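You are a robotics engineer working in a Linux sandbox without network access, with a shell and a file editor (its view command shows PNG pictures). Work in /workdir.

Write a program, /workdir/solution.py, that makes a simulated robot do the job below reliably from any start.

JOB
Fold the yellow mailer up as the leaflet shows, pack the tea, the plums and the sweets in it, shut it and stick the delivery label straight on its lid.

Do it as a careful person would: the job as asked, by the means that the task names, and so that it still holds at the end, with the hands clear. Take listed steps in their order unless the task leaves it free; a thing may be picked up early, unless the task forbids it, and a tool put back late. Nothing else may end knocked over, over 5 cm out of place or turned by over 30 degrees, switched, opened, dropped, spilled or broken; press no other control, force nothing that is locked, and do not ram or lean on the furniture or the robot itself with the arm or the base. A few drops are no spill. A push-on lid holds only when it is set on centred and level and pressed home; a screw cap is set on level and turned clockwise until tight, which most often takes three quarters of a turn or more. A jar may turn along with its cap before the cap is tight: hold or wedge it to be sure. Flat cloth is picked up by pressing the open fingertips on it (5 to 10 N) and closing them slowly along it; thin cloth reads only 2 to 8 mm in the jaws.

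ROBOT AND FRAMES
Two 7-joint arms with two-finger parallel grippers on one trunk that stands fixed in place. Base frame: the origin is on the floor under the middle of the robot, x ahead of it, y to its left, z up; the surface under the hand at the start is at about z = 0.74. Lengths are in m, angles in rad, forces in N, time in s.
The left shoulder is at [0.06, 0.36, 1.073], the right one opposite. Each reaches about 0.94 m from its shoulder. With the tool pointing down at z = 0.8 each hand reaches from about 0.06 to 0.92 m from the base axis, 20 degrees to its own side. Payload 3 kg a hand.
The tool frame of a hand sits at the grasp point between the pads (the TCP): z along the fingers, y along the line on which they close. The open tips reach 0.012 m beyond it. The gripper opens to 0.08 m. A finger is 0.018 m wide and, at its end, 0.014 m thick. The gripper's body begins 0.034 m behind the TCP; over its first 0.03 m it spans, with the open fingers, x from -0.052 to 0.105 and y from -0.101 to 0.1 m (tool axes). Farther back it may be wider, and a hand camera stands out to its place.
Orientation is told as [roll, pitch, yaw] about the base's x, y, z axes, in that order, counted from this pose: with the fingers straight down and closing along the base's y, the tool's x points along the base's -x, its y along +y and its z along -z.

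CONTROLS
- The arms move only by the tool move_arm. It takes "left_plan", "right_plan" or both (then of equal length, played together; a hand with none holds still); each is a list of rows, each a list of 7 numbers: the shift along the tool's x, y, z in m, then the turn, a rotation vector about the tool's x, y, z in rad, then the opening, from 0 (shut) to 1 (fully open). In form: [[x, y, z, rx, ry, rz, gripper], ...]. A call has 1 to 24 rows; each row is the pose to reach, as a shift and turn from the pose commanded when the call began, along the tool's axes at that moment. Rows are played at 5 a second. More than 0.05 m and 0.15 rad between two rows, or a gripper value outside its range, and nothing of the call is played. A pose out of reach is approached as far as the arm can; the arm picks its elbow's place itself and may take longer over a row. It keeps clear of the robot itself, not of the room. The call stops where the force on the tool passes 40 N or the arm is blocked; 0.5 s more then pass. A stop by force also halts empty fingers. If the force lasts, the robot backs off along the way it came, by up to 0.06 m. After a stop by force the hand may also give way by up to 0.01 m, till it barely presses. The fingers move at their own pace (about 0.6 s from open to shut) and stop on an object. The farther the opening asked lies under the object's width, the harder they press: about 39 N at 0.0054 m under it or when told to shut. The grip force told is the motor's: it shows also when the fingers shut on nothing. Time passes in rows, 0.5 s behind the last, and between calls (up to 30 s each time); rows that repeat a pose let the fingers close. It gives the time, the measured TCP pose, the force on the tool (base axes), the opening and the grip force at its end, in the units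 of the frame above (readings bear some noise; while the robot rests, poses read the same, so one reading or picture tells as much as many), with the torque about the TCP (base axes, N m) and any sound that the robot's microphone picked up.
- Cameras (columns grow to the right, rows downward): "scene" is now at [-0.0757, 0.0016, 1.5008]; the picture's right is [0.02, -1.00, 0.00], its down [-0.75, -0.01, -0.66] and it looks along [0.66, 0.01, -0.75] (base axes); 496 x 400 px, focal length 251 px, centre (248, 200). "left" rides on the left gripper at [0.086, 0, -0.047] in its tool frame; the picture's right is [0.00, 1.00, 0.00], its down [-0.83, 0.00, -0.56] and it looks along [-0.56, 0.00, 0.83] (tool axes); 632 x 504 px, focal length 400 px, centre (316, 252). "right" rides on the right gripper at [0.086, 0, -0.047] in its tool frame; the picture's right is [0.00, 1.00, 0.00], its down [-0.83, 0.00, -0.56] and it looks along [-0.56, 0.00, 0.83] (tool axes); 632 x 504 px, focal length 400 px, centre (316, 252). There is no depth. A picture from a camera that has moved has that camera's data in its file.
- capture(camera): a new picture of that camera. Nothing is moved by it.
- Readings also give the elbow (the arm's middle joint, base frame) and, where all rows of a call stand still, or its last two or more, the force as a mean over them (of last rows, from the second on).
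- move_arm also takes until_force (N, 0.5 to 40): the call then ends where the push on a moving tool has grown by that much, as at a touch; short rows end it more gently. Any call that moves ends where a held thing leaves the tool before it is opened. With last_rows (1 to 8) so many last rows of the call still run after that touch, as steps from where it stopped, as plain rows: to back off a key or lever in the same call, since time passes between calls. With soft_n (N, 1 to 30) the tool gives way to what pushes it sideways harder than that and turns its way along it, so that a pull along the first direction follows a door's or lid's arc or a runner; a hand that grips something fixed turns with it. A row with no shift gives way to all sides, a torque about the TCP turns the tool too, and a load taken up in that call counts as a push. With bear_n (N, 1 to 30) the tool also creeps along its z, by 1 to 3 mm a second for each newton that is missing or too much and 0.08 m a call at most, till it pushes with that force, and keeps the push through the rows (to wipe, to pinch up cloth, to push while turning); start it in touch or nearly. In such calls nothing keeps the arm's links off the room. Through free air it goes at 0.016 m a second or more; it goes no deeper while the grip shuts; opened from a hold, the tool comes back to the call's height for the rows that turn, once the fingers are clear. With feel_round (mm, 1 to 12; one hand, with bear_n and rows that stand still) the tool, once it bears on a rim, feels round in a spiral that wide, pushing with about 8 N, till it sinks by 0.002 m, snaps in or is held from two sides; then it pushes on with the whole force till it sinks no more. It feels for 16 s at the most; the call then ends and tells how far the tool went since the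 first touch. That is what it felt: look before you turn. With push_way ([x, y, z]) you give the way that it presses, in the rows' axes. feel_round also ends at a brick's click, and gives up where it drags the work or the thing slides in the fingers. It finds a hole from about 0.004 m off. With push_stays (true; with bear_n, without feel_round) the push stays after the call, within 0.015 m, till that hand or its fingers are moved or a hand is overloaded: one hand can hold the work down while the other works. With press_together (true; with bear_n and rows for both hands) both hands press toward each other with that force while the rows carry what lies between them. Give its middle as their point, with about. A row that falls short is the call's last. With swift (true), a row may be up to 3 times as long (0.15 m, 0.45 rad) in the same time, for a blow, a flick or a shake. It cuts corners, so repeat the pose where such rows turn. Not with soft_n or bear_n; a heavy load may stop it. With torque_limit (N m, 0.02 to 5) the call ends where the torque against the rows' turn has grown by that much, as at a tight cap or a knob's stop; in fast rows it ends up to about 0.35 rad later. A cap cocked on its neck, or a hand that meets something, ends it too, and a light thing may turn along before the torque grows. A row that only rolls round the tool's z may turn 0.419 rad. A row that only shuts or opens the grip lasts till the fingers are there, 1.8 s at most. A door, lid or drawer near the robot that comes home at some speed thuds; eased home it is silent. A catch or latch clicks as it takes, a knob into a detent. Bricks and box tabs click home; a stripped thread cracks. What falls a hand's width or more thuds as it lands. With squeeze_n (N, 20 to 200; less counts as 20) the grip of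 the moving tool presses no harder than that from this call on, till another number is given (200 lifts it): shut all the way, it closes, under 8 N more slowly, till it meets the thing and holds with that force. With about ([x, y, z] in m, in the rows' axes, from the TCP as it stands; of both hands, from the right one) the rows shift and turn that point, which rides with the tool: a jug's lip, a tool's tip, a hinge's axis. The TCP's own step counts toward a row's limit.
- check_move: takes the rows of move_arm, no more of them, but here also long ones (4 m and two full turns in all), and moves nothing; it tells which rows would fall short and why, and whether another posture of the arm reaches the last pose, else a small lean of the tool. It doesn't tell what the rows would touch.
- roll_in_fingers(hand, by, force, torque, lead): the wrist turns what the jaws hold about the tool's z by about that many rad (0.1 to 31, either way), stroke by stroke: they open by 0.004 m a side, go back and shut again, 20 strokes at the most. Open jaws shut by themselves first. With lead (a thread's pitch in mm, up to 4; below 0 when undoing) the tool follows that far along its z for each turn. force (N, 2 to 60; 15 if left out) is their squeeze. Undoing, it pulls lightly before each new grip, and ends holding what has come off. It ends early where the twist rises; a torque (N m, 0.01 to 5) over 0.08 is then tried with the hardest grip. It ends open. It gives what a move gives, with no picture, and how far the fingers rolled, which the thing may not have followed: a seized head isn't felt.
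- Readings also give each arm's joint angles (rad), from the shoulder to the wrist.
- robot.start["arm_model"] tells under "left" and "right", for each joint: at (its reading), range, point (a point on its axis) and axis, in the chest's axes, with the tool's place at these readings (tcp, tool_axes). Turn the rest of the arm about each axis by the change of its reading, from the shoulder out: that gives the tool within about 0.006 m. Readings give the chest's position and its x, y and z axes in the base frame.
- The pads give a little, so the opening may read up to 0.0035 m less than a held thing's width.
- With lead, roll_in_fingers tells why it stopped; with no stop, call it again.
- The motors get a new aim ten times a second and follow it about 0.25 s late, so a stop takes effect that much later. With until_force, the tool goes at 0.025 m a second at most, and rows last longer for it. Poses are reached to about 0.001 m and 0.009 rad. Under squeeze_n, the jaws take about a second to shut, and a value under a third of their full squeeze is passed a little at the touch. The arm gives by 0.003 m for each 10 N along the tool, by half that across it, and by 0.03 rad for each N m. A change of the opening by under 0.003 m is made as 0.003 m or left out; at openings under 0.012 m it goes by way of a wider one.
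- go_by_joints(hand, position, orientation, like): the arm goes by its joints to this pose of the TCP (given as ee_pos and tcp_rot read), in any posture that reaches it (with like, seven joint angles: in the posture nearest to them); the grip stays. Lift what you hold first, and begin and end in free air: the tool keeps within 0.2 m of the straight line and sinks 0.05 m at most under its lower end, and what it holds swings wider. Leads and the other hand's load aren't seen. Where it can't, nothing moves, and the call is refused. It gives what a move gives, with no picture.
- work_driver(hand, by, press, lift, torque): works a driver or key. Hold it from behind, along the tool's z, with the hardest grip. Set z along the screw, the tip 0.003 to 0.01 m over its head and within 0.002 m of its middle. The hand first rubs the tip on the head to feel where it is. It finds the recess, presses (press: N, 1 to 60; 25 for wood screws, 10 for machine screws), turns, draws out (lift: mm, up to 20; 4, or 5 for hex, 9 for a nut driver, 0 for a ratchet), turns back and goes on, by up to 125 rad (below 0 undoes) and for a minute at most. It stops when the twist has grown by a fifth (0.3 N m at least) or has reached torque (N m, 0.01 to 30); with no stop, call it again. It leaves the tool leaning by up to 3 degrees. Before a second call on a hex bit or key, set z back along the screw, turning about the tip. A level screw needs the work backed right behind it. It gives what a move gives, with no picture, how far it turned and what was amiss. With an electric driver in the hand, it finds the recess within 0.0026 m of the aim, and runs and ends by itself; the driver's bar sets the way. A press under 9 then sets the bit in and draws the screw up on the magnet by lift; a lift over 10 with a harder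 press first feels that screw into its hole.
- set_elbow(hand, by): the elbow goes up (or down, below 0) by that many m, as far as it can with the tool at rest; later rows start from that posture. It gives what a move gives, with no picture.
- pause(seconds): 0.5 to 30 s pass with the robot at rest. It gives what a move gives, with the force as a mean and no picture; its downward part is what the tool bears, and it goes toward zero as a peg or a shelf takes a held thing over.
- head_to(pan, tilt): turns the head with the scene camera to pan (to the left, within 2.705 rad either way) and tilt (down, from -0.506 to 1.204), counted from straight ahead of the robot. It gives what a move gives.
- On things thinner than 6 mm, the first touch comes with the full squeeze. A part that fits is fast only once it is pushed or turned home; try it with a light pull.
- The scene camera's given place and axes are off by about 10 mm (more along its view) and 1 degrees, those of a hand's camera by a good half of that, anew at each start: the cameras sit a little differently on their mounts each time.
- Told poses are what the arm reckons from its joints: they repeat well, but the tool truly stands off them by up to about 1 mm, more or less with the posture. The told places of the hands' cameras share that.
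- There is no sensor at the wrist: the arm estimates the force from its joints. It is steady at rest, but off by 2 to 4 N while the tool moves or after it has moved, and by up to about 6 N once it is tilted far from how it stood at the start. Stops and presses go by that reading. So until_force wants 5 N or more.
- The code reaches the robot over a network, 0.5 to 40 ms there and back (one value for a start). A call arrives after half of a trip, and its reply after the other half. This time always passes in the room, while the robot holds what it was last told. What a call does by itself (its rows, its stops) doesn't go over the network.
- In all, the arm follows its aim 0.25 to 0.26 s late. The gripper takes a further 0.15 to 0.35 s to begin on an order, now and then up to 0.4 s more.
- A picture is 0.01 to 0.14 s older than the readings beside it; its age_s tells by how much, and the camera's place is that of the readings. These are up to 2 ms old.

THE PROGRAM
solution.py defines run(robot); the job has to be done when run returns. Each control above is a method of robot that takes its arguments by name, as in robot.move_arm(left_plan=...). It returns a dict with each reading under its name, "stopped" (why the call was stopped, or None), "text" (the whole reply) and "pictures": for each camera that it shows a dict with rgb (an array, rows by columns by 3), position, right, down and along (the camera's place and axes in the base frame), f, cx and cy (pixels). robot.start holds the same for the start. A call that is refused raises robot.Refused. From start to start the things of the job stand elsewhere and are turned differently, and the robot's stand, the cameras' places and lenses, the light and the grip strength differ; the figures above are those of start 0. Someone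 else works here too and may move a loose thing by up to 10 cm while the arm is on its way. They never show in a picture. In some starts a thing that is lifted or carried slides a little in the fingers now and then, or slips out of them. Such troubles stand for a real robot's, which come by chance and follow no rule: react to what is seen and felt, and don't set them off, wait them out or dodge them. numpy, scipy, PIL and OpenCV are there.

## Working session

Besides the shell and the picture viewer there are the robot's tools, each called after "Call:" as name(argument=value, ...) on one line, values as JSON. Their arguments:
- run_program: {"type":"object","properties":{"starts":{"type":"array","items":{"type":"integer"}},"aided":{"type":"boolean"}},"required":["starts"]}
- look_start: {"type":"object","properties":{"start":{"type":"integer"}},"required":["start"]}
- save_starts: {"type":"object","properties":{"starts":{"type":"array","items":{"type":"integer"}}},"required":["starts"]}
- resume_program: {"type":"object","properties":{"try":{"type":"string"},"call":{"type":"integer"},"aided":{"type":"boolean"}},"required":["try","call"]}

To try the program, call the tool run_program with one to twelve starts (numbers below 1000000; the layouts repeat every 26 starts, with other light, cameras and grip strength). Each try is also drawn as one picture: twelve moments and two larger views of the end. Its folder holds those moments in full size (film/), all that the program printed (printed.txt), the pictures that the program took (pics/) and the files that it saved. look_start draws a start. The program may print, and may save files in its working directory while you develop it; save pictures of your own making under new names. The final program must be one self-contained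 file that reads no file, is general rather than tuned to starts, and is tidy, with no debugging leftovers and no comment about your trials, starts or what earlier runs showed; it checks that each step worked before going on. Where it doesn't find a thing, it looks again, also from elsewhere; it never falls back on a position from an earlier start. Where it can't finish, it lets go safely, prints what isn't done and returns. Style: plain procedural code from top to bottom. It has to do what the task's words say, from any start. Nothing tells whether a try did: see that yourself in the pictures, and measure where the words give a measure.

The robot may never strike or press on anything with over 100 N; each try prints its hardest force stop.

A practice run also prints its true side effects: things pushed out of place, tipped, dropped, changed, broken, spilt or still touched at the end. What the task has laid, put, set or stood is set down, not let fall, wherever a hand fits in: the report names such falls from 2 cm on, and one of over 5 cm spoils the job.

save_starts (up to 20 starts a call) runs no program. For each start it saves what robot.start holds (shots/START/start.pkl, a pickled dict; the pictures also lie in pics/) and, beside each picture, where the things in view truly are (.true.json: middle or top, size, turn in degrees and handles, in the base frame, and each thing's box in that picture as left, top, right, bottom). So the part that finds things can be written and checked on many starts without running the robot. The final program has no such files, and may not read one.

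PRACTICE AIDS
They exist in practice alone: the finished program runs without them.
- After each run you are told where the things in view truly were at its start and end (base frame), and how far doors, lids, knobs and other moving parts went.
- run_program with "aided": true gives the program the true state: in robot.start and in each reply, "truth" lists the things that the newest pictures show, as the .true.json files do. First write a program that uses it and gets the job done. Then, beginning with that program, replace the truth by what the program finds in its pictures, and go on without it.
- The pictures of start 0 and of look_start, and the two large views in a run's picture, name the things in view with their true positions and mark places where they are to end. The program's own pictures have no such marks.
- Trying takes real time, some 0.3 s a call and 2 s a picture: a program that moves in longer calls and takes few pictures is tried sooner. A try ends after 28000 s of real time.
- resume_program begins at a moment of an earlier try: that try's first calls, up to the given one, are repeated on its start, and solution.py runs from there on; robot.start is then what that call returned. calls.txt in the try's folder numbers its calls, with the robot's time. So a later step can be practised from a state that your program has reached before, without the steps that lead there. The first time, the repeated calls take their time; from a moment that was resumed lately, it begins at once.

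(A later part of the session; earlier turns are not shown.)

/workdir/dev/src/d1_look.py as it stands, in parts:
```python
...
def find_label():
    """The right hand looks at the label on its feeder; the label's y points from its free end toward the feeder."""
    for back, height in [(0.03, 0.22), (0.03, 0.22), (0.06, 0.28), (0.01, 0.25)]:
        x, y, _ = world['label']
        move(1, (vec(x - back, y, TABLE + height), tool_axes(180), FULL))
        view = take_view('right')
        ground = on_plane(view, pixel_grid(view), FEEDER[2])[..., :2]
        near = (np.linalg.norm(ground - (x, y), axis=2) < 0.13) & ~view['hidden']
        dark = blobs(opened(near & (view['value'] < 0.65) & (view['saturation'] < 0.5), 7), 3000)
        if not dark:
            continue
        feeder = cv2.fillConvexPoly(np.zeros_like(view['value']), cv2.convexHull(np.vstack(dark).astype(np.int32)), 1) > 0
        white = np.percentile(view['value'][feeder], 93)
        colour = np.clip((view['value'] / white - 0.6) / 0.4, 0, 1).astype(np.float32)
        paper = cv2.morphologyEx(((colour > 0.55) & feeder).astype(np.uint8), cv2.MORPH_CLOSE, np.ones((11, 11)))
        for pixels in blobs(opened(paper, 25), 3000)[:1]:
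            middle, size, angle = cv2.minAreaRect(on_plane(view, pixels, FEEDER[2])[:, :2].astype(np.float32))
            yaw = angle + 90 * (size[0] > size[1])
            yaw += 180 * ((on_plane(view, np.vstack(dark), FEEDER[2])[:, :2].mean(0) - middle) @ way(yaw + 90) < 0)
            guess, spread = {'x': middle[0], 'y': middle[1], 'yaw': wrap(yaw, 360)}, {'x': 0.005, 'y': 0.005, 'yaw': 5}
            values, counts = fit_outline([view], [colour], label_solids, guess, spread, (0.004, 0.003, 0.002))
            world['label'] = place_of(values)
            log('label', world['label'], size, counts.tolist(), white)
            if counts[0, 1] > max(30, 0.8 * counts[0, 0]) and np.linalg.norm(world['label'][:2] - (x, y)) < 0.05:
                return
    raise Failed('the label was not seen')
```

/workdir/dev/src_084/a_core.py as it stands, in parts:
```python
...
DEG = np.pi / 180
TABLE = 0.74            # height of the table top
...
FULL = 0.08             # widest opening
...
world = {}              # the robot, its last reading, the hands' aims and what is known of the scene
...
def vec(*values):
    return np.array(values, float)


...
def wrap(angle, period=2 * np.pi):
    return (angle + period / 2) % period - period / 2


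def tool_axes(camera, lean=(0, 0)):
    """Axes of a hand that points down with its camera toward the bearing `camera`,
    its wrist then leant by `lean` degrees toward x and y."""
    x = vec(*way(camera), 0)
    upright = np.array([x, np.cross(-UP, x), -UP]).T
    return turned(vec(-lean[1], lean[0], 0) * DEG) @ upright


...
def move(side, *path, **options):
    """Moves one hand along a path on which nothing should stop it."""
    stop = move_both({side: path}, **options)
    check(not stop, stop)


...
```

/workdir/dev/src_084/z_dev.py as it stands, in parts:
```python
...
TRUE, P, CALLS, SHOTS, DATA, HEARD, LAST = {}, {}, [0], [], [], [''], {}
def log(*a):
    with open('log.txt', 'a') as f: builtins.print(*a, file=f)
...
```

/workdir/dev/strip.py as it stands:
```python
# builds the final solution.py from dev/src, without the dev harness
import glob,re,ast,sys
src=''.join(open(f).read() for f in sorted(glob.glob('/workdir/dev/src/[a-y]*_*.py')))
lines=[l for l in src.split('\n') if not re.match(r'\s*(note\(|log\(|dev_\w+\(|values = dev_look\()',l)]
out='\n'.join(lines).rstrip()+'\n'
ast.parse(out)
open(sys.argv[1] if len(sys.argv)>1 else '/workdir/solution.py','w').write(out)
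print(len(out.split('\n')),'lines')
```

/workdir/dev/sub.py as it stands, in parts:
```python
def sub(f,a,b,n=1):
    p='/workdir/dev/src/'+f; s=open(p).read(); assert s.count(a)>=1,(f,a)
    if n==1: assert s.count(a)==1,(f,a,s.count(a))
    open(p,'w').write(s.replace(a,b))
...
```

```bash
cd /workdir && cat > /tmp/e.py <<'E'
exec(open('/workdir/dev/sub.py').read())
sub('d1_look.py',"""    for back, height in [(0.03, 0.22), (0.03, 0.22), (0.06, 0.28), (0.01, 0.25)]:
        x, y, _ = world['label']
        move(1, (vec(x - back, y, TABLE + height), tool_axes(180), FULL))
""","""    for back in (0.03, 0.04, 0.055, 0.07):
        x, y, _ = world['label']
        move(1, (vec(x - back, y, TABLE + 0.19 + back), tool_axes(180), FULL))
""")
sub('d1_look.py','''"""The right hand looks at the label on its feeder; the label's y points from its free end toward the feeder."""''',
'''"""The right hand looks at the label on its feeder, each time from farther back and higher up.
    The label's y points from its free end toward the feeder."""''')
E
python3 /tmp/e.py && cat > dev/r14.py <<'E'
# every stand of find_label, from the rough guess
P.update(last='choosing where to work')
_take_view, _find_label = take_view, find_label
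STATE = {'label': 0}
def take_view(camera):
    import inspect
    view = _take_view(camera)
    if inspect.stack()[1].function == 'find_label':
        STATE['label'] -= 1
        if STATE['label'] >= 0: view['hidden'][:] = True
    return view
def find_label():
    rough = world['label'].copy()
    for n in (3, 2, 1, 0):
        world['label'], STATE['label'] = rough.copy(), n
        try: _find_label(); ok = 'ok'
        except Failed: ok = 'FAIL'
        t = TRUE['delivery label']
        log('STAND', n, ok, 'views', -STATE['label'], np.round((world['label'][:2] - t['centre'][:2]) * 1000, 1), round(wrap(world['label'][2] / DEG - t['yaw'], 360), 1))
E
dev/build.sh r14.py
```

```text
(no output)
```

Call:
run_program(starts=[17,14,23,5,4], aided=true)

```text
start 17: the program ran to its end; ended at 33 s after 39 calls; force stops 0; side effects: none; picture: runs/086_start17/film.png
truly, at the start (base frame, m): yellow mailer middle [0.4, 0.154, 0.741], turned -102.0 degrees; tea middle [0.542, 0.492, 0.752], turned -177.0 degrees; yellow mailer inside top [0.404, 0.153, 0.743], turned -102.0 degrees; plums middle [0.387, 0.509, 0.751], turned 171.0 degrees; sweets middle [0.637, 0.388, 0.749], turned -130.0 degrees; delivery label middle [0.423, -0.104, 0.815], turned -121.0 degrees; yellow mailer right lid wing middle [0.549, 0.012, 0.741], turned to 0.0 degrees (shut 90.0, open 0.0); yellow mailer lid middle [0.571, 0.119, 0.741], turned to -0.0 degrees (shut 90.0, open 0.0); yellow mailer right back ear middle [0.461, 0.019, 0.741], turned to 0.0 degrees (shut 90.0, open 0.0); label feeder middle [0.459, -0.126, 0.777], turned -121.0 degrees; yellow mailer tuck flap middle [0.652, 0.103, 0.741], turned to -0.0 degrees (shut 90.0, open 0.0); yellow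 mailer back wall middle [0.486, 0.136, 0.741], turned to -0.0 degrees (shut 90.0, open 0.0); yellow mailer right outer wall middle [0.374, 0.028, 0.741], turned to -0.0 degrees (shut 90.0, open 0.0); yellow mailer left inner wall middle [0.439, 0.346, 0.741], turned to 0.0 degrees (shut 90.0, open 0.0); yellow mailer right wall top middle [0.367, -0.005, 0.741], turned to 0.0 degrees (shut 90.0, open 0.0); yellow mailer left lid wing middle [0.593, 0.226, 0.741], turned to 0.0 degrees (shut 90.0, open 0.0)
truly, at the end (base frame, m): yellow mailer middle [0.4, 0.154, 0.741], turned -102.0 degrees; tea middle [0.542, 0.492, 0.752], turned -177.0 degrees; yellow mailer inside top [0.404, 0.153, 0.743], turned -102.0 degrees; plums middle [0.387, 0.509, 0.751], turned 171.0 degrees; sweets middle [0.637, 0.388, 0.749], turned -130.0 degrees; delivery label middle [0.423, -0.104, 0.815], turned -121.0 degrees; label feeder middle [0.459, -0.126, 0.777], turned -121.0 degrees; yellow mailer right inner wall middle [0.361, -0.038, 0.741], turned to 0.0 degrees (shut 90.0, open 0.0); yellow mailer left inner wall middle [0.439, 0.346, 0.741], turned to 0.0 degrees (shut 90.0, open 0.0); yellow mailer right wall top middle [0.367, -0.005, 0.741], turned to 0.0 degrees (shut 90.0, open 0.0); yellow mailer left wall top middle [0.432, 0.314, 0.741], turned to 0.0 degrees (shut 90.0, open 0.0); yellow mailer right outer wall middle [0.374, 0.028, 0.741], turned to -0.0 degrees (shut 90.0, open 0.0); yellow mailer left outer wall middle [0.426, 0.281, 0.741], turned to -0.0 degrees (shut 90.0, open 0.0); yellow mailer right back ear middle [0.461, 0.019, 0.741], turned to 0.0 degrees (shut 90.0, open 0.0); yellow mailer left back ear middle [0.509, 0.255, 0.741], turned to 0.0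 degrees (shut 90.0, open 0.0); yellow mailer right front ear middle [0.291, 0.054, 0.741], turned to -0.0 degrees (shut 90.0, open 0.0)
truly, parts that move: yellow mailer right lid wing turns from 90 (shut) to 0 (open) degrees: 0 at the start, 0 to 0 on the way, 0 at the end; yellow mailer lid turns from 90 (shut) to 0 (open) degrees: -0 at the start, -0 to -0 on the way, -0 at the end; yellow mailer right back ear turns from 90 (shut) to 0 (open) degrees: 0 at the start, 0 to 0 on the way, 0 at the end; yellow mailer tuck flap turns from 90 (shut) to 0 (open) degrees: -0 at the start, -0 to -0 on the way, -0 at the end; yellow mailer back wall turns from 90 (shut) to 0 (open) degrees: -0 at the start, -0 to -0 on the way, -0 at the end; yellow mailer right outer wall turns from 90 (shut) to 0 (open) degrees: -0 at the start, -0 to -0 on the way, -0 at the end; yellow mailer left inner wall turns from 90 (shut) to 0 (open) degrees: 0 at the start, 0 to 0 on the way, 0 at the end; yellow mailer right wall top turns from 90 (shut) to 0 (open) degrees: 0 at the start, 0 to 0 on the way, 0 at the end

start 14: the program ran to its end; ended at 35 s after 37 calls; force stops 0; side effects: none; picture: runs/086_start14/film.png
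truly, at the start (base frame, m): yellow mailer middle [0.586, -0.004, 0.741], turned -12.0 degrees; tea middle [0.605, 0.339, 0.752], turned 104.0 degrees; yellow mailer inside top [0.586, 0.0, 0.743], turned -12.0 degrees; plums middle [0.594, 0.431, 0.751], turned -55.0 degrees; sweets middle [0.401, 0.226, 0.749], turned 57.0 degrees; delivery label middle [0.599, -0.348, 0.815], turned -59.0 degrees; label feeder middle [0.636, -0.326, 0.777], turned -59.0 degrees; yellow mailer right front ear middle [0.685, -0.114, 0.741], turned to -0.0 degrees (shut 90.0, open 0.0); yellow mailer front wall middle [0.567, -0.089, 0.741], turned to 0.0 degrees (shut 90.0, open 0.0); yellow mailer left lid wing middle [0.516, 0.191, 0.741], turned to 0.0 degrees (shut 90.0, open 0.0); yellow mailer right outer wall middle [0.712, -0.031, 0.741], turned to -0.0 degrees (shut 90.0, open 0.0); yellow mailer right wall top middle [0.745, -0.038, 0.741], turned to 0.0 degrees (shut 90.0, open 0.0); yellow mailer right inner wall middle [0.777, -0.045, 0.741], turned to 0.0 degrees (shut 90.0, open 0.0); yellow mailer tuck flap middle [0.64, 0.248, 0.741], turned to -0.0 degrees (shut 90.0, open 0.0); yellow mailer left back ear middle [0.486, 0.106, 0.741], turned to 0.0 degrees (shut 90.0, open 0.0); yellow mailer lid middle [0.622, 0.167, 0.741], turned to -0.0 degrees (shut 90.0, open 0.0)
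truly, at the end (base frame, m): yellow mailer middle [0.586, -0.004, 0.741], turned -12.0 degrees; tea middle [0.605, 0.339, 0.752], turned 104.0 degrees; yellow mailer inside top [0.586, 0.0, 0.743], turned -12.0 degrees; plums middle [0.594, 0.431, 0.751], turned -55.0 degrees; sweets middle [0.401, 0.226, 0.749], turned 57.0 degrees; delivery label middle [0.599, -0.348, 0.815], turned -59.0 degrees; label feeder middle [0.636, -0.326, 0.777], turned -59.0 degrees; yellow mailer left lid wing middle [0.516, 0.191, 0.741], turned to 0.0 degrees (shut 90.0, open 0.0); yellow mailer left back ear middle [0.486, 0.106, 0.741], turned to 0.0 degrees (shut 90.0, open 0.0); yellow mailer right front ear middle [0.685, -0.114, 0.741], turned to -0.0 degrees (shut 90.0, open 0.0); yellow mailer left inner wall middle [0.394, 0.038, 0.741], turned to 0.0 degrees (shut 90.0, open 0.0); yellow mailer left wall top middle [0.426, 0.031, 0.741], turned to 0.0 degrees (shut 90.0, open 0.0); yellow mailer front wall middle [0.567, -0.089, 0.741], turned to 0.0 degrees (shut 90.0, open 0.0); yellow mailer left outer wall middle [0.46, 0.024, 0.741], turned to -0.0 degrees (shut 90.0, open 0.0); yellow mailer lid middle [0.622, 0.167, 0.741], turned to -0.0 degrees (shut 90.0, open 0.0); yellow mailer back wall middle [0.604, 0.082, 0.741], turned to -0.0 degrees (shut 90.0, open 0.0)
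truly, parts that move: yellow mailer right front ear turns from 90 (shut) to 0 (open) degrees: -0 at the start, -0 to -0 on the way, -0 at the end; yellow mailer front wall turns from 90 (shut) to 0 (open) degrees: 0 at the start, 0 to 0 on the way, 0 at the end; yellow mailer left lid wing turns from 90 (shut) to 0 (open) degrees: 0 at the start, 0 to 0 on the way, 0 at the end; yellow mailer right outer wall turns from 90 (shut) to 0 (open) degrees: -0 at the start, -0 to -0 on the way, -0 at the end; yellow mailer right wall top turns from 90 (shut) to 0 (open) degrees: 0 at the start, 0 to 0 on the way, 0 at the end; yellow mailer right inner wall turns from 90 (shut) to 0 (open) degrees: 0 at the start, 0 to 0 on the way, 0 at the end; yellow mailer tuck flap turns from 90 (shut) to 0 (open) degrees: -0 at the start, -0 to -0 on the way, -0 at the end; yellow mailer left back ear turns from 90 (shut) to 0 (open) degrees: 0 at the start, 0 to 0 on the way, 0 at the end

start 23: the program ran to its end; ended at 35 s after 37 calls; force stops 0; side effects: none; picture: runs/086_start23/film.png
truly, at the start (base frame, m): yellow mailer middle [0.539, 0.122, 0.741], turned -74.0 degrees; tea middle [0.6, 0.364, 0.752], turned 102.0 degrees; yellow mailer inside top [0.543, 0.123, 0.743], turned -74.0 degrees; plums middle [0.543, 0.462, 0.751], turned 142.0 degrees; sweets middle [0.755, 0.51, 0.749], turned -38.0 degrees; delivery label middle [0.69, -0.156, 0.815], turned -58.0 degrees; yellow mailer left inner wall middle [0.485, 0.311, 0.741], turned to 0.0 degrees (shut 90.0, open 0.0); yellow mailer left wall top middle [0.494, 0.279, 0.741], turned to 0.0 degrees (shut 90.0, open 0.0); yellow mailer left outer wall middle [0.503, 0.246, 0.741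], turned to -0.0 degrees (shut 90.0, open 0.0); yellow mailer left back ear middle [0.589, 0.262, 0.741], turned to 0.0 degrees (shut 90.0, open 0.0); yellow mailer left front ear middle [0.422, 0.214, 0.741], turned to -0.0 degrees (shut 90.0, open 0.0); yellow mailer right front ear middle [0.488, -0.018, 0.741], turned to -0.0 degrees (shut 90.0, open 0.0); yellow mailer left lid wing middle [0.677, 0.275, 0.741], turned to 0.0 degrees (shut 90.0, open 0.0); yellow mailer front wall middle [0.454, 0.098, 0.741], turned to 0.0 degrees (shut 90.0, open 0.0); yellow mailer right outer wall middle [0.574, -0.002, 0.741], turned to -0.0 degrees (shut 90.0, open 0.0); yellow mailer right wall top middle [0.584, -0.035, 0.741], turned to 0.0 degrees (shut 90.0, open 0.0)
truly, at the end (base frame, m): yellow mailer middle [0.539, 0.122, 0.741], turned -74.0 degrees; tea middle [0.6, 0.364, 0.752], turned 102.0 degrees; yellow mailer inside top [0.543, 0.123, 0.743], turned -74.0 degrees; plums middle [0.543, 0.462, 0.751], turned 142.0 degrees; sweets middle [0.755, 0.51, 0.749], turned -38.0 degrees; delivery label middle [0.69, -0.156, 0.815], turned -58.0 degrees; yellow mailer right inner wall middle [0.593, -0.067, 0.741], turned to 0.0 degrees (shut 90.0, open 0.0); yellow mailer left inner wall middle [0.485, 0.311, 0.741], turned to 0.0 degrees (shut 90.0, open 0.0); yellow mailer right wall top middle [0.584, -0.035, 0.741], turned to 0.0 degrees (shut 90.0, open 0.0); label feeder middle [0.727, -0.133, 0.777], turned -58.0 degrees; yellow mailer left wall top middle [0.494, 0.279, 0.741], turned to 0.0 degrees (shut 90.0, open 0.0); yellow mailer right outer wall middle [0.574, -0.002, 0.741], turned to -0.0 degrees (shut 90.0, open 0.0); yellow mailer right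 front ear middle [0.488, -0.018, 0.741], turned to -0.0 degrees (shut 90.0, open 0.0); yellow mailer left outer wall middle [0.503, 0.246, 0.741], turned to -0.0 degrees (shut 90.0, open 0.0); yellow mailer left front ear middle [0.422, 0.214, 0.741], turned to -0.0 degrees (shut 90.0, open 0.0); yellow mailer right back ear middle [0.655, 0.03, 0.741], turned to 0.0 degrees (shut 90.0, open 0.0)
truly, parts that move: yellow mailer left inner wall turns from 90 (shut) to 0 (open) degrees: 0 at the start, 0 to 0 on the way, 0 at the end; yellow mailer left wall top turns from 90 (shut) to 0 (open) degrees: 0 at the start, 0 to 0 on the way, 0 at the end; yellow mailer left outer wall turns from 90 (shut) to 0 (open) degrees: -0 at the start, -0 to -0 on the way, -0 at the end; yellow mailer left back ear turns from 90 (shut) to 0 (open) degrees: 0 at the start, 0 to 0 on the way, 0 at the end; yellow mailer left front ear turns from 90 (shut) to 0 (open) degrees: -0 at the start, -0 to -0 on the way, -0 at the end; yellow mailer right front ear turns from 90 (shut) to 0 (open) degrees: -0 at the start, -0 to -0 on the way, -0 at the end; yellow mailer left lid wing turns from 90 (shut) to 0 (open) degrees: 0 at the start, 0 to 0 on the way, 0 at the end; yellow mailer front wall turns from 90 (shut) to 0 (open) degrees: 0 at the start, 0 to 0 on the way, 0 at the end

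start 5: the program ran to its end; ended at 34 s after 37 calls; force stops 0; side effects: none; picture: runs/086_start5/film.png
truly, at the start (base frame, m): yellow mailer middle [0.532, 0.042, 0.741], turned -116.0 degrees; tea middle [0.606, 0.463, 0.752], turned 131.0 degrees; yellow mailer inside top [0.535, 0.04, 0.743], turned -116.0 degrees; plums middle [0.504, 0.319, 0.751], turned -164.0 degrees; sweets middle [0.665, 0.309, 0.749], turned -138.0 degrees; delivery label middle [0.741, -0.333, 0.815], turned -77.0 degrees; yellow mailer right lid wing middle [0.642, -0.133, 0.741], turned to 0.0 degrees (shut 90.0, open 0.0); yellow mailer right back ear middle [0.557, -0.104, 0.741], turned to 0.0 degrees (shut 90.0, open 0.0); yellow mailer lid middle [0.689, -0.034, 0.741], turned to -0.0 degrees (shut 90.0, open 0.0); yellow mailer back wall middle [0.611, 0.004, 0.741], turned to -0.0 degrees (shut 90.0, open 0.0); yellow mailer tuck flap middle [0.763, -0.07, 0.741], turned to -0.0 degrees (shut 90.0, open 0.0); yellow mailer right outer wall middle [0.476, -0.074, 0.741], turned to -0.0 degrees (shut 90.0, open 0.0); yellow mailer right wall top middle [0.461, -0.104, 0.741], turned to 0.0 degrees (shut 90.0, open 0.0); yellow mailer right inner wall middle [0.446, -0.134, 0.741], turned to 0.0 degrees (shut 90.0, open 0.0); yellow mailer left lid wing middle [0.737, 0.064, 0.741], turned to 0.0 degrees (shut 90.0, open 0.0); label feeder middle [0.783, -0.324, 0.777], turned -77.0 degrees
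truly, at the end (base frame, m): yellow mailer middle [0.532, 0.042, 0.741], turned -116.0 degrees; tea middle [0.606, 0.463, 0.752], turned 131.0 degrees; yellow mailer inside top [0.535, 0.04, 0.743], turned -116.0 degrees; plums middle [0.504, 0.319, 0.751], turned -164.0 degrees; sweets middle [0.665, 0.309, 0.749], turned -138.0 degrees; yellow mailer right inner wall middle [0.446, -0.134, 0.741], turned to 0.0 degrees (shut 90.0, open 0.0); yellow mailer left inner wall middle [0.617, 0.219, 0.741], turned to 0.0 degrees (shut 90.0, open 0.0); yellow mailer right wall top middle [0.461, -0.104, 0.741], turned to 0.0 degrees (shut 90.0, open 0.0); yellow mailer left wall top middle [0.603, 0.189, 0.741], turned to 0.0 degrees (shut 90.0, open 0.0); yellow mailer right outer wall middle [0.476, -0.074, 0.741], turned to -0.0 degrees (shut 90.0, open 0.0); yellow mailer right front ear middle [0.401, -0.029, 0.741], turned to -0.0 degrees (shut 90.0, open 0.0); yellow mailer left outer wall middle [0.588, 0.158, 0.741], turned to -0.0 degrees (shut 90.0, open 0.0); yellow mailer left front ear middle [0.506, 0.188, 0.741], turned to -0.0 degrees (shut 90.0, open 0.0); yellow mailer right back ear middle [0.557, -0.104, 0.741], turned to 0.0 degrees (shut 90.0, open 0.0); yellow mailer left back ear middle [0.662, 0.113, 0.741], turned to 0.0 degrees (shut 90.0, open 0.0); yellow mailer front wall middle [0.453, 0.08, 0.741], turned to 0.0 degrees (shut 90.0, open 0.0)
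truly, parts that move: yellow mailer right lid wing turns from 90 (shut) to 0 (open) degrees: 0 at the start, 0 to 0 on the way, 0 at the end; yellow mailer right back ear turns from 90 (shut) to 0 (open) degrees: 0 at the start, 0 to 0 on the way, 0 at the end; yellow mailer lid turns from 90 (shut) to 0 (open) degrees: -0 at the start, -0 to -0 on the way, -0 at the end; yellow mailer back wall turns from 90 (shut) to 0 (open) degrees: -0 at the start, -0 to -0 on the way, -0 at the end; yellow mailer tuck flap turns from 90 (shut) to 0 (open) degrees: -0 at the start, -0 to -0 on the way, -0 at the end; yellow mailer right outer wall turns from 90 (shut) to 0 (open) degrees: -0 at the start, -0 to -0 on the way, -0 at the end; yellow mailer right wall top turns from 90 (shut) to 0 (open) degrees: 0 at the start, 0 to 0 on the way, 0 at the end; yellow mailer right inner wall turns from 90 (shut) to 0 (open) degrees: 0 at the start, 0 to 0 on the way, 0 at the end

start 4: the program ran to its end; ended at 37 s after 41 calls; force stops 0; side effects: none; picture: runs/086_start4/film.png
truly, at the start (base frame, m): yellow mailer middle [0.381, 0.141, 0.741], turned -100.0 degrees; tea middle [0.581, 0.484, 0.752], turned 65.0 degrees; yellow mailer inside top [0.385, 0.14, 0.743], turned -100.0 degrees; plums middle [0.619, 0.298, 0.751], turned -51.0 degrees; sweets middle [0.444, 0.474, 0.749], turned 31.0 degrees; delivery label middle [0.479, -0.214, 0.815], turned -125.0 degrees; yellow mailer left inner wall middle [0.416, 0.334, 0.741], turned to 0.0 degrees (shut 90.0, open 0.0); yellow mailer left wall top middle [0.41, 0.301, 0.741], turned to 0.0 degrees (shut 90.0, open 0.0); yellow mailer left outer wall middle [0.404, 0.268, 0.741], turned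 to -0.0 degrees (shut 90.0, open 0.0); yellow mailer right lid wing middle [0.535, 0.002, 0.741], turned to 0.0 degrees (shut 90.0, open 0.0); yellow mailer left back ear middle [0.488, 0.244, 0.741], turned to 0.0 degrees (shut 90.0, open 0.0); yellow mailer right back ear middle [0.446, 0.007, 0.741], turned to 0.0 degrees (shut 90.0, open 0.0); yellow mailer left front ear middle [0.317, 0.274, 0.741], turned to -0.0 degrees (shut 90.0, open 0.0); yellow mailer lid middle [0.553, 0.11, 0.741], turned to -0.0 degrees (shut 90.0, open 0.0); yellow mailer tuck flap middle [0.635, 0.096, 0.741], turned to -0.0 degrees (shut 90.0, open 0.0); yellow mailer left lid wing middle [0.573, 0.218, 0.741], turned to 0.0 degrees (shut 90.0, open 0.0)
truly, at the end (base frame, m): yellow mailer middle [0.381, 0.141, 0.741], turned -100.0 degrees; tea middle [0.581, 0.484, 0.752], turned 65.0 degrees; yellow mailer inside top [0.385, 0.14, 0.743], turned -100.0 degrees; plums middle [0.619, 0.298, 0.751], turned -51.0 degrees; sweets middle [0.444, 0.474, 0.749], turned 31.0 degrees; delivery label middle [0.479, -0.214, 0.815], turned -125.0 degrees; yellow mailer right inner wall middle [0.347, -0.052, 0.741], turned to 0.0 degrees (shut 90.0, open 0.0); yellow mailer right wall top middle [0.353, -0.02, 0.741], turned to 0.0 degrees (shut 90.0, open 0.0); yellow mailer left inner wall middle [0.416, 0.334, 0.741], turned to 0.0 degrees (shut 90.0, open 0.0); yellow mailer right outer wall middle [0.359, 0.014, 0.741], turned to -0.0 degrees (shut 90.0, open 0.0); yellow mailer right back ear middle [0.446, 0.007, 0.741], turned to 0.0 degrees (shut 90.0, open 0.0); yellow mailer left wall top middle [0.41, 0.301, 0.741], turned to 0.0 degrees (shut 90.0, open 0.0); yellow mailer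 left outer wall middle [0.404, 0.268, 0.741], turned to -0.0 degrees (shut 90.0, open 0.0); label feeder middle [0.514, -0.239, 0.777], turned -125.0 degrees; yellow mailer right front ear middle [0.275, 0.037, 0.741], turned to -0.0 degrees (shut 90.0, open 0.0); yellow mailer left back ear middle [0.488, 0.244, 0.741], turned to 0.0 degrees (shut 90.0, open 0.0)
truly, parts that move: yellow mailer left inner wall turns from 90 (shut) to 0 (open) degrees: 0 at the start, 0 to 0 on the way, 0 at the end; yellow mailer left wall top turns from 90 (shut) to 0 (open) degrees: 0 at the start, 0 to 0 on the way, 0 at the end; yellow mailer left outer wall turns from 90 (shut) to 0 (open) degrees: -0 at the start, -0 to -0 on the way, -0 at the end; yellow mailer right lid wing turns from 90 (shut) to 0 (open) degrees: 0 at the start, 0 to 0 on the way, 0 at the end; yellow mailer left back ear turns from 90 (shut) to 0 (open) degrees: 0 at the start, 0 to 0 on the way, 0 at the end; yellow mailer right back ear turns from 90 (shut) to 0 (open) degrees: 0 at the start, 0 to 0 on the way, 0 at the end; yellow mailer left front ear turns from 90 (shut) to 0 (open) degrees: -0 at the start, -0 to -0 on the way, -0 at the end; yellow mailer lid turns from 90 (shut) to 0 (open) degrees: -0 at the start, -0 to -0 on the way, -0 at the end
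```

```bash
cd /workdir && grep -H "STAND\|Error" runs/086_*/log.txt | cut -c10-
```

```text
start14/log.txt:STAND 3 ok views 1 [-1.5 -0.6] -0.4
start14/log.txt:STAND 2 ok views 1 [-1.5 -0.5] -0.5
start14/log.txt:STAND 1 ok views 1 [-1.5 -0.4] -0.5
start14/log.txt:STAND 0 ok views 1 [-1.8 -0.2] -0.5
start17/log.txt:STAND 3 ok views 1 [-1.1 -0.9] -0.3
start17/log.txt:STAND 2 ok views 1 [-0.9 -1.2] -0.2
start17/log.txt:STAND 1 ok views 1 [-1.2 -0.9] -0.2
start17/log.txt:STAND 0 ok views 2 [-1. -1.] -0.2
start23/log.txt:STAND 3 ok views 1 [ 1.9 -0.1] 0.2
start23/log.txt:STAND 2 ok views 1 [ 1.7 -0. ] 0.1
start23/log.txt:STAND 1 ok views 1 [ 1.5 -0. ] 0.2
start23/log.txt:STAND 0 ok views 1 [1.5 0.1] 0.2
start4/log.txt:STAND 3 ok views 1 [0.1 0.8] -0.3
start4/log.txt:STAND 2 ok views 1 [0.2 0.7] -0.2
start4/log.txt:STAND 1 ok views 2 [0.2 0.5] -0.3
start4/log.txt:STAND 0 ok views 2 [0.4 0.7] -0.2
start5/log.txt:STAND 3 ok views 1 [ 0.6 -0. ] 0.2
start5/log.txt:STAND 2 ok views 1 [ 0.8 -0.2] 0.2
start5/log.txt:STAND 1 ok views 1 [ 0.8 -0.4] 0.3
start5/log.txt:STAND 0 ok views 1 [ 0.9 -0.2] 0.3
```

```bash
cd /workdir && python3 dev/strip.py && cp -r dev/src dev/src_087 && cp solution.py dev/solution_087.py && diff dev/solution_084.py solution.py
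```

```text
1941 lines
329a330,331
> 
> 
565c567
<     if world['doing'][side] == 'parked':
---
>     if world['doing'][side] == 'parked' or 'mailer' not in world:
699,701c701,705
<     """Finds the table and the things on it, and learns from views of the flat blank how the cameras sit on their mounts."""
<     keep_reply(world['robot'].head_to(pan=0.0, tilt=0.85))
<     move_both({side: [(vec(0.45, -0.3 * side, TABLE + 0.42), tool_axes(-90 * side), FULL)] for side in HAND})
---
>     """Finds the table and the things on it, and learns from views of the flat blank how the cameras sit on their mounts.
>     Each time that this has failed, the head turns and the hands stand elsewhere, so that they hide other parts of the table."""
>     pan, ahead, aside = [(0, 0.45, 0.3), (0.1, 0.4, 0.42), (-0.1, 0.5, 0.2)][world['failures'] % 3]
>     keep_reply(world['robot'].head_to(pan=float(pan), tilt=0.85))
>     move_both({side: [(vec(ahead, -aside * side, TABLE + 0.42), tool_axes(-90 * side), FULL)] for side in HAND})
758,759c762,764
<     """The right hand looks at the label on its feeder; the label's y points from its free end toward the feeder."""
<     for _ in range(3):
---
>     """The right hand looks at the label on its feeder, each time from farther back and higher up.
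>     The label's y points from its free end toward the feeder."""
>     for back in (0.03, 0.04, 0.055, 0.07):
761c766
<         move(1, (vec(x - 0.03, y, TABLE + 0.22), tool_axes(180), FULL))
---
>         move(1, (vec(x - back, y, TABLE + 0.19 + back), tool_axes(180), FULL))
```

Call:
run_program(starts=[780,781,782,785,787,788,792,793,794,797,798,803])

```text
start 780: the program ran to its end; ended at 991 s after 549 calls; force stops 0; side effects: none; picture: runs/087_start780/film.png
truly, at the start (base frame, m): yellow mailer middle [0.602, 0.082, 0.741], turned -40.0 degrees; tea middle [0.652, 0.499, 0.752], turned 5.0 degrees; yellow mailer inside top [0.604, 0.085, 0.743], turned -40.0 degrees; plums middle [0.503, 0.359, 0.751], turned -106.0 degrees; sweets middle [0.635, 0.401, 0.749], turned -31.0 degrees; delivery label middle [0.485, -0.379, 0.815], turned -95.0 degrees; yellow mailer right front ear middle [0.639, -0.062, 0.741], turned to -0.0 degrees (shut 90.0, open 0.0); yellow mailer front wall middle [0.546, 0.014, 0.741], turned to 0.0 degrees (shut 90.0, open 0.0); yellow mailer right outer wall middle [0.701, -0.001, 0.741], turned to -0.0 degrees (shut 90.0, open 0.0); yellow mailer right wall top middle [0.727, -0.023, 0.741], turned to 0.0 degrees (shut 90.0, open 0.0); yellow mailer left inner wall middle [0.451, 0.208, 0.741], turned to 0.0 degrees (shut 90.0, open 0.0); yellow mailer right inner wall middle [0.752, -0.044, 0.741], turned to 0.0 degrees (shut 90.0, open 0.0); label feeder middle [0.528, -0.382, 0.777], turned -95.0 degrees; yellow mailer left front ear middle [0.454, 0.093, 0.741], turned to -0.0 degrees (shut 90.0, open 0.0); yellow mailer left back ear middle [0.565, 0.225, 0.741], turned to 0.0 degrees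 (shut 90.0, open 0.0); yellow mailer left lid wing middle [0.63, 0.286, 0.741], turned to 0.0 degrees (shut 90.0, open 0.0)
truly, at the end (base frame, m): delivery label middle [0.541, 0.08, 0.802], turned -84.0 degrees; yellow mailer right wall top middle [0.55, 0.005, 0.802], turned to 91.9 degrees (shut 90.0, open 0.0); yellow mailer left wall top middle [0.53, 0.195, 0.803], turned to 88.9 degrees (shut 90.0, open 0.0); yellow mailer right outer wall middle [0.551, 0.002, 0.772], turned to 89.6 degrees (shut 90.0, open 0.0); yellow mailer left outer wall middle [0.53, 0.198, 0.772], turned to 89.5 degrees (shut 90.0, open 0.0); yellow mailer right lid wing middle [0.55, 0.015, 0.778], turned to 94.5 degrees (shut 90.0, open 0.0); yellow mailer left lid wing middle [0.532, 0.186, 0.778], turned to 92.0 degrees (shut 90.0, open 0.0); yellow mailer right inner wall middle [0.55, 0.009, 0.772], turned to 87.4 degrees (shut 90.0, open 0.0); yellow mailer left inner wall middle [0.53, 0.191, 0.773], turned to 90.4 degrees (shut 90.0, open 0.0); yellow mailer lid middle [0.541, 0.1, 0.8], turned to 91.5 degrees (shut 90.0, open 0.0); label feeder middle [0.528, -0.382, 0.777], turned -95.0 degrees; yellow mailer front wall middle [0.483, 0.094, 0.772], turned to 89.4 degrees (shut 90.0, open 0.0); yellow mailer tuck flap middle [0.486, 0.094, 0.771], turned to 88.1 degrees (shut 90.0, open 0.0); yellow mailer back wall middle [0.597, 0.106, 0.772], turned to 90.9 degrees (shut 90.0, open 0.0)
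truly, parts that move: yellow mailer right front ear turns from 90 (shut) to 0 (open) degrees: -0 at the start, -0 to 161.8 on the way, 89.5 at the end; yellow mailer front wall turns from 90 (shut) to 0 (open) degrees: 0 at the start, 0 to 130 on the way, 89.4 at the end; yellow mailer right outer wall turns from 90 (shut) to 0 (open) degrees: -0 at the start, -0.6 to 90.5 on the way, 89.6 at the end; yellow mailer right wall top turns from 90 (shut) to 0 (open) degrees: 0 at the start, -0.3 to 93.2 on the way, 91.9 at the end; yellow mailer left inner wall turns from 90 (shut) to 0 (open) degrees: 0 at the start, 0 to 140.2 on the way, 90.4 at the end; yellow mailer right inner wall turns from 90 (shut) to 0 (open) degrees: 0 at the start, 0 to 140.8 on the way, 87.4 at the end; yellow mailer left front ear turns from 90 (shut) to 0 (open) degrees: -0 at the start, -0 to 159.4 on the way, 89.5 at the end; yellow mailer left back ear turns from 90 (shut) to 0 (open) degrees: 0 at the start, 0 to 160 on the way, 90 at the end
The mailer is folded, packed, shut and labelled.

start 781: the program ran to its end; ended at 930 s after 519 calls; force stops 0; side effects: none; picture: runs/087_start781/film.png
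truly, at the start (base frame, m): yellow mailer middle [0.476, -0.002, 0.741], turned -68.0 degrees; tea middle [0.777, 0.216, 0.752], turned 145.0 degrees; yellow mailer inside top [0.48, -0.001, 0.743], turned -68.0 degrees; plums middle [0.676, 0.196, 0.751], turned 94.0 degrees; sweets middle [0.591, 0.322, 0.749], turned 145.0 degrees; delivery label middle [0.664, -0.417, 0.815], turned -76.0 degrees; yellow mailer right wall top middle [0.537, -0.153, 0.741], turned to 0.0 degrees (shut 90.0, open 0.0); yellow mailer right outer wall middle [0.524, -0.122, 0.741], turned to -0.0 degrees (shut 90.0, open 0.0); yellow mailer right inner wall middle [0.549, -0.184, 0.741], turned to 0.0 degrees (shut 90.0, open 0.0); yellow mailer right back ear middle [0.601, -0.082, 0.741], turned to 0.0 degrees (shut 90.0, open 0.0); yellow mailer right front ear middle [0.44, -0.146, 0.741], turned to -0.0 degrees (shut 90.0, open 0.0); yellow mailer right lid wing middle [0.679, -0.038, 0.741], turned to 0.0 degrees (shut 90.0, open 0.0); yellow mailer back wall middle [0.558, 0.031, 0.741], turned to -0.0 degrees (shut 90.0, open 0.0); yellow mailer front wall middle [0.395, -0.035, 0.741], turned to 0.0 degrees (shut 90.0, open 0.0); yellow mailer lid middle [0.638, 0.063, 0.741], turned to -0.0 degrees (shut 90.0, open 0.0); yellow mailer left lid wing middle [0.598, 0.165, 0.741], turned to 0.0 degrees (shut 90.0, open 0.0)
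truly, at the end (base frame, m): delivery label middle [0.535, -0.021, 0.802], turned -96.0 degrees; yellow mailer right wall top middle [0.531, -0.095, 0.802], turned to 92.3 degrees (shut 90.0, open 0.0); yellow mailer left wall top middle [0.548, 0.095, 0.803], turned to 89.9 degrees (shut 90.0, open 0.0); yellow mailer right outer wall middle [0.531, -0.098, 0.772], turned to 89.6 degrees (shut 90.0, open 0.0); yellow mailer left outer wall middle [0.548, 0.098, 0.772], turned to 89.5 degrees (shut 90.0, open 0.0); yellow mailer right lid wing middle [0.533, -0.086, 0.778], turned to 92.8 degrees (shut 90.0, open 0.0); yellow mailer left lid wing middle [0.548, 0.086, 0.778], turned to 91.3 degrees (shut 90.0, open 0.0); yellow mailer right inner wall middle [0.531, -0.091, 0.772], turned to 87.1 degrees (shut 90.0, open 0.0); yellow mailer left inner wall middle [0.548, 0.091, 0.773], turned to 89.4 degrees (shut 90.0, open 0.0); yellow mailer lid middle [0.54, 0.0, 0.8], turned to 91.5 degrees (shut 90.0, open 0.0); yellow mailer front wall middle [0.482, 0.005, 0.772], turned to 89.4 degrees (shut 90.0, open 0.0); yellow mailer tuck flap middle [0.485, 0.005, 0.771], turned to 88.1 degrees (shut 90.0, open 0.0); yellow mailer back wall middle [0.596, -0.005, 0.772], turned to 90.9 degrees (shut 90.0, open 0.0); label feeder middle [0.706, -0.406, 0.777], turned -76.0 degrees
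truly, parts that move: yellow mailer right wall top turns from 90 (shut) to 0 (open) degrees: 0 at the start, -0.3 to 93.5 on the way, 92.3 at the end; yellow mailer right outer wall turns from 90 (shut) to 0 (open) degrees: -0 at the start, -1.7 to 90.6 on the way, 89.6 at the end; yellow mailer right inner wall turns from 90 (shut) to 0 (open) degrees: 0 at the start, 0 to 140.4 on the way, 87.1 at the end; yellow mailer right back ear turns from 90 (shut) to 0 (open) degrees: 0 at the start, 0 to 160.6 on the way, 89.7 at the end; yellow mailer right front ear turns from 90 (shut) to 0 (open) degrees: -0 at the start, -0 to 163.5 on the way, 89.5 at the end; yellow mailer right lid wing turns from 90 (shut) to 0 (open) degrees: 0 at the start, 0 to 164.4 on the way, 92.8 at the end; yellow mailer back wall turns from 90 (shut) to 0 (open) degrees: -0 at the start, -0 to 92.4 on the way, 90.9 at the end; yellow mailer front wall turns from 90 (shut) to 0 (open) degrees: 0 at the start, 0 to 128.1 on the way, 89.4 at the end
The mailer is folded, packed, shut and labelled.

start 782: the program ran to its end; ended at 979 s after 538 calls; force stops 0; side effects: none; picture: runs/087_start782/film.png
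truly, at the start (base frame, m): yellow mailer middle [0.528, -0.043, 0.741], turned -104.0 degrees; tea middle [0.733, 0.33, 0.752], turned -66.0 degrees; yellow mailer inside top [0.532, -0.044, 0.743], turned -104.0 degrees; plums middle [0.501, 0.236, 0.751], turned 81.0 degrees; sweets middle [0.589, 0.349, 0.749], turned -41.0 degrees; delivery label middle [0.684, -0.313, 0.815], turned -88.0 degrees; label feeder middle [0.726, -0.312, 0.777], turned -88.0 degrees; yellow mailer right back ear middle [0.584, -0.18, 0.741], turned to 0.0 degrees (shut 90.0, open 0.0); yellow mailer right lid wing middle [0.672, -0.191, 0.741], turned to 0.0 degrees (shut 90.0, open 0.0); yellow mailer right wall top middle [0.49, -0.201, 0.741], turned to 0.0 degrees (shut 90.0, open 0.0); yellow mailer right outer wall middle [0.498, -0.168, 0.741], turned to -0.0 degrees (shut 90.0, open 0.0); yellow mailer right inner wall middle [0.482, -0.233, 0.741], turned to 0.0 degrees (shut 90.0, open 0.0); yellow mailer back wall middle [0.614, -0.064, 0.741], turned to -0.0 degrees (shut 90.0, open 0.0); yellow mailer lid middle [0.698, -0.084, 0.741], turned to -0.0 degrees (shut 90.0, open 0.0); yellow mailer right front ear middle [0.415, -0.139, 0.741], turned to -0.0 degrees (shut 90.0, open 0.0); yellow mailer tuck flap middle [0.778, -0.104, 0.741], turned to -0.0 degrees (shut 90.0, open 0.0)
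truly, at the end (base frame, m): delivery label middle [0.526, 0.058, 0.802], turned -96.0 degrees; yellow mailer right wall top middle [0.518, -0.017, 0.802], turned to 91.0 degrees (shut 90.0, open 0.0); yellow mailer left wall top middle [0.54, 0.172, 0.802], turned to 91.2 degrees (shut 90.0, open 0.0); yellow mailer right outer wall middle [0.518, -0.021, 0.772], turned to 89.6 degrees (shut 90.0, open 0.0); yellow mailer left outer wall middle [0.541, 0.175, 0.772], turned to 89.6 degrees (shut 90.0, open 0.0); yellow mailer right lid wing middle [0.52, -0.008, 0.778], turned to 92.7 degrees (shut 90.0, open 0.0); yellow mailer left lid wing middle [0.54, 0.162, 0.778], turned to 94.2 degrees (shut 90.0, open 0.0); yellow mailer right inner wall middle [0.519, -0.014, 0.772], turned to 88.3 degrees (shut 90.0, open 0.0); yellow mailer left inner wall middle [0.54, 0.168, 0.772], turned to 88.2 degrees (shut 90.0, open 0.0); yellow mailer lid middle [0.53, 0.077, 0.8], turned to 91.5 degrees (shut 90.0, open 0.0); yellow mailer front wall middle [0.472, 0.084, 0.772], turned to 89.4 degrees (shut 90.0, open 0.0); yellow mailer tuck flap middle [0.475, 0.084, 0.771], turned to 88.1 degrees (shut 90.0, open 0.0); yellow mailer back wall middle [0.586, 0.071, 0.772], turned to 90.9 degrees (shut 90.0, open 0.0); label feeder middle [0.726, -0.312, 0.777], turned -88.0 degrees
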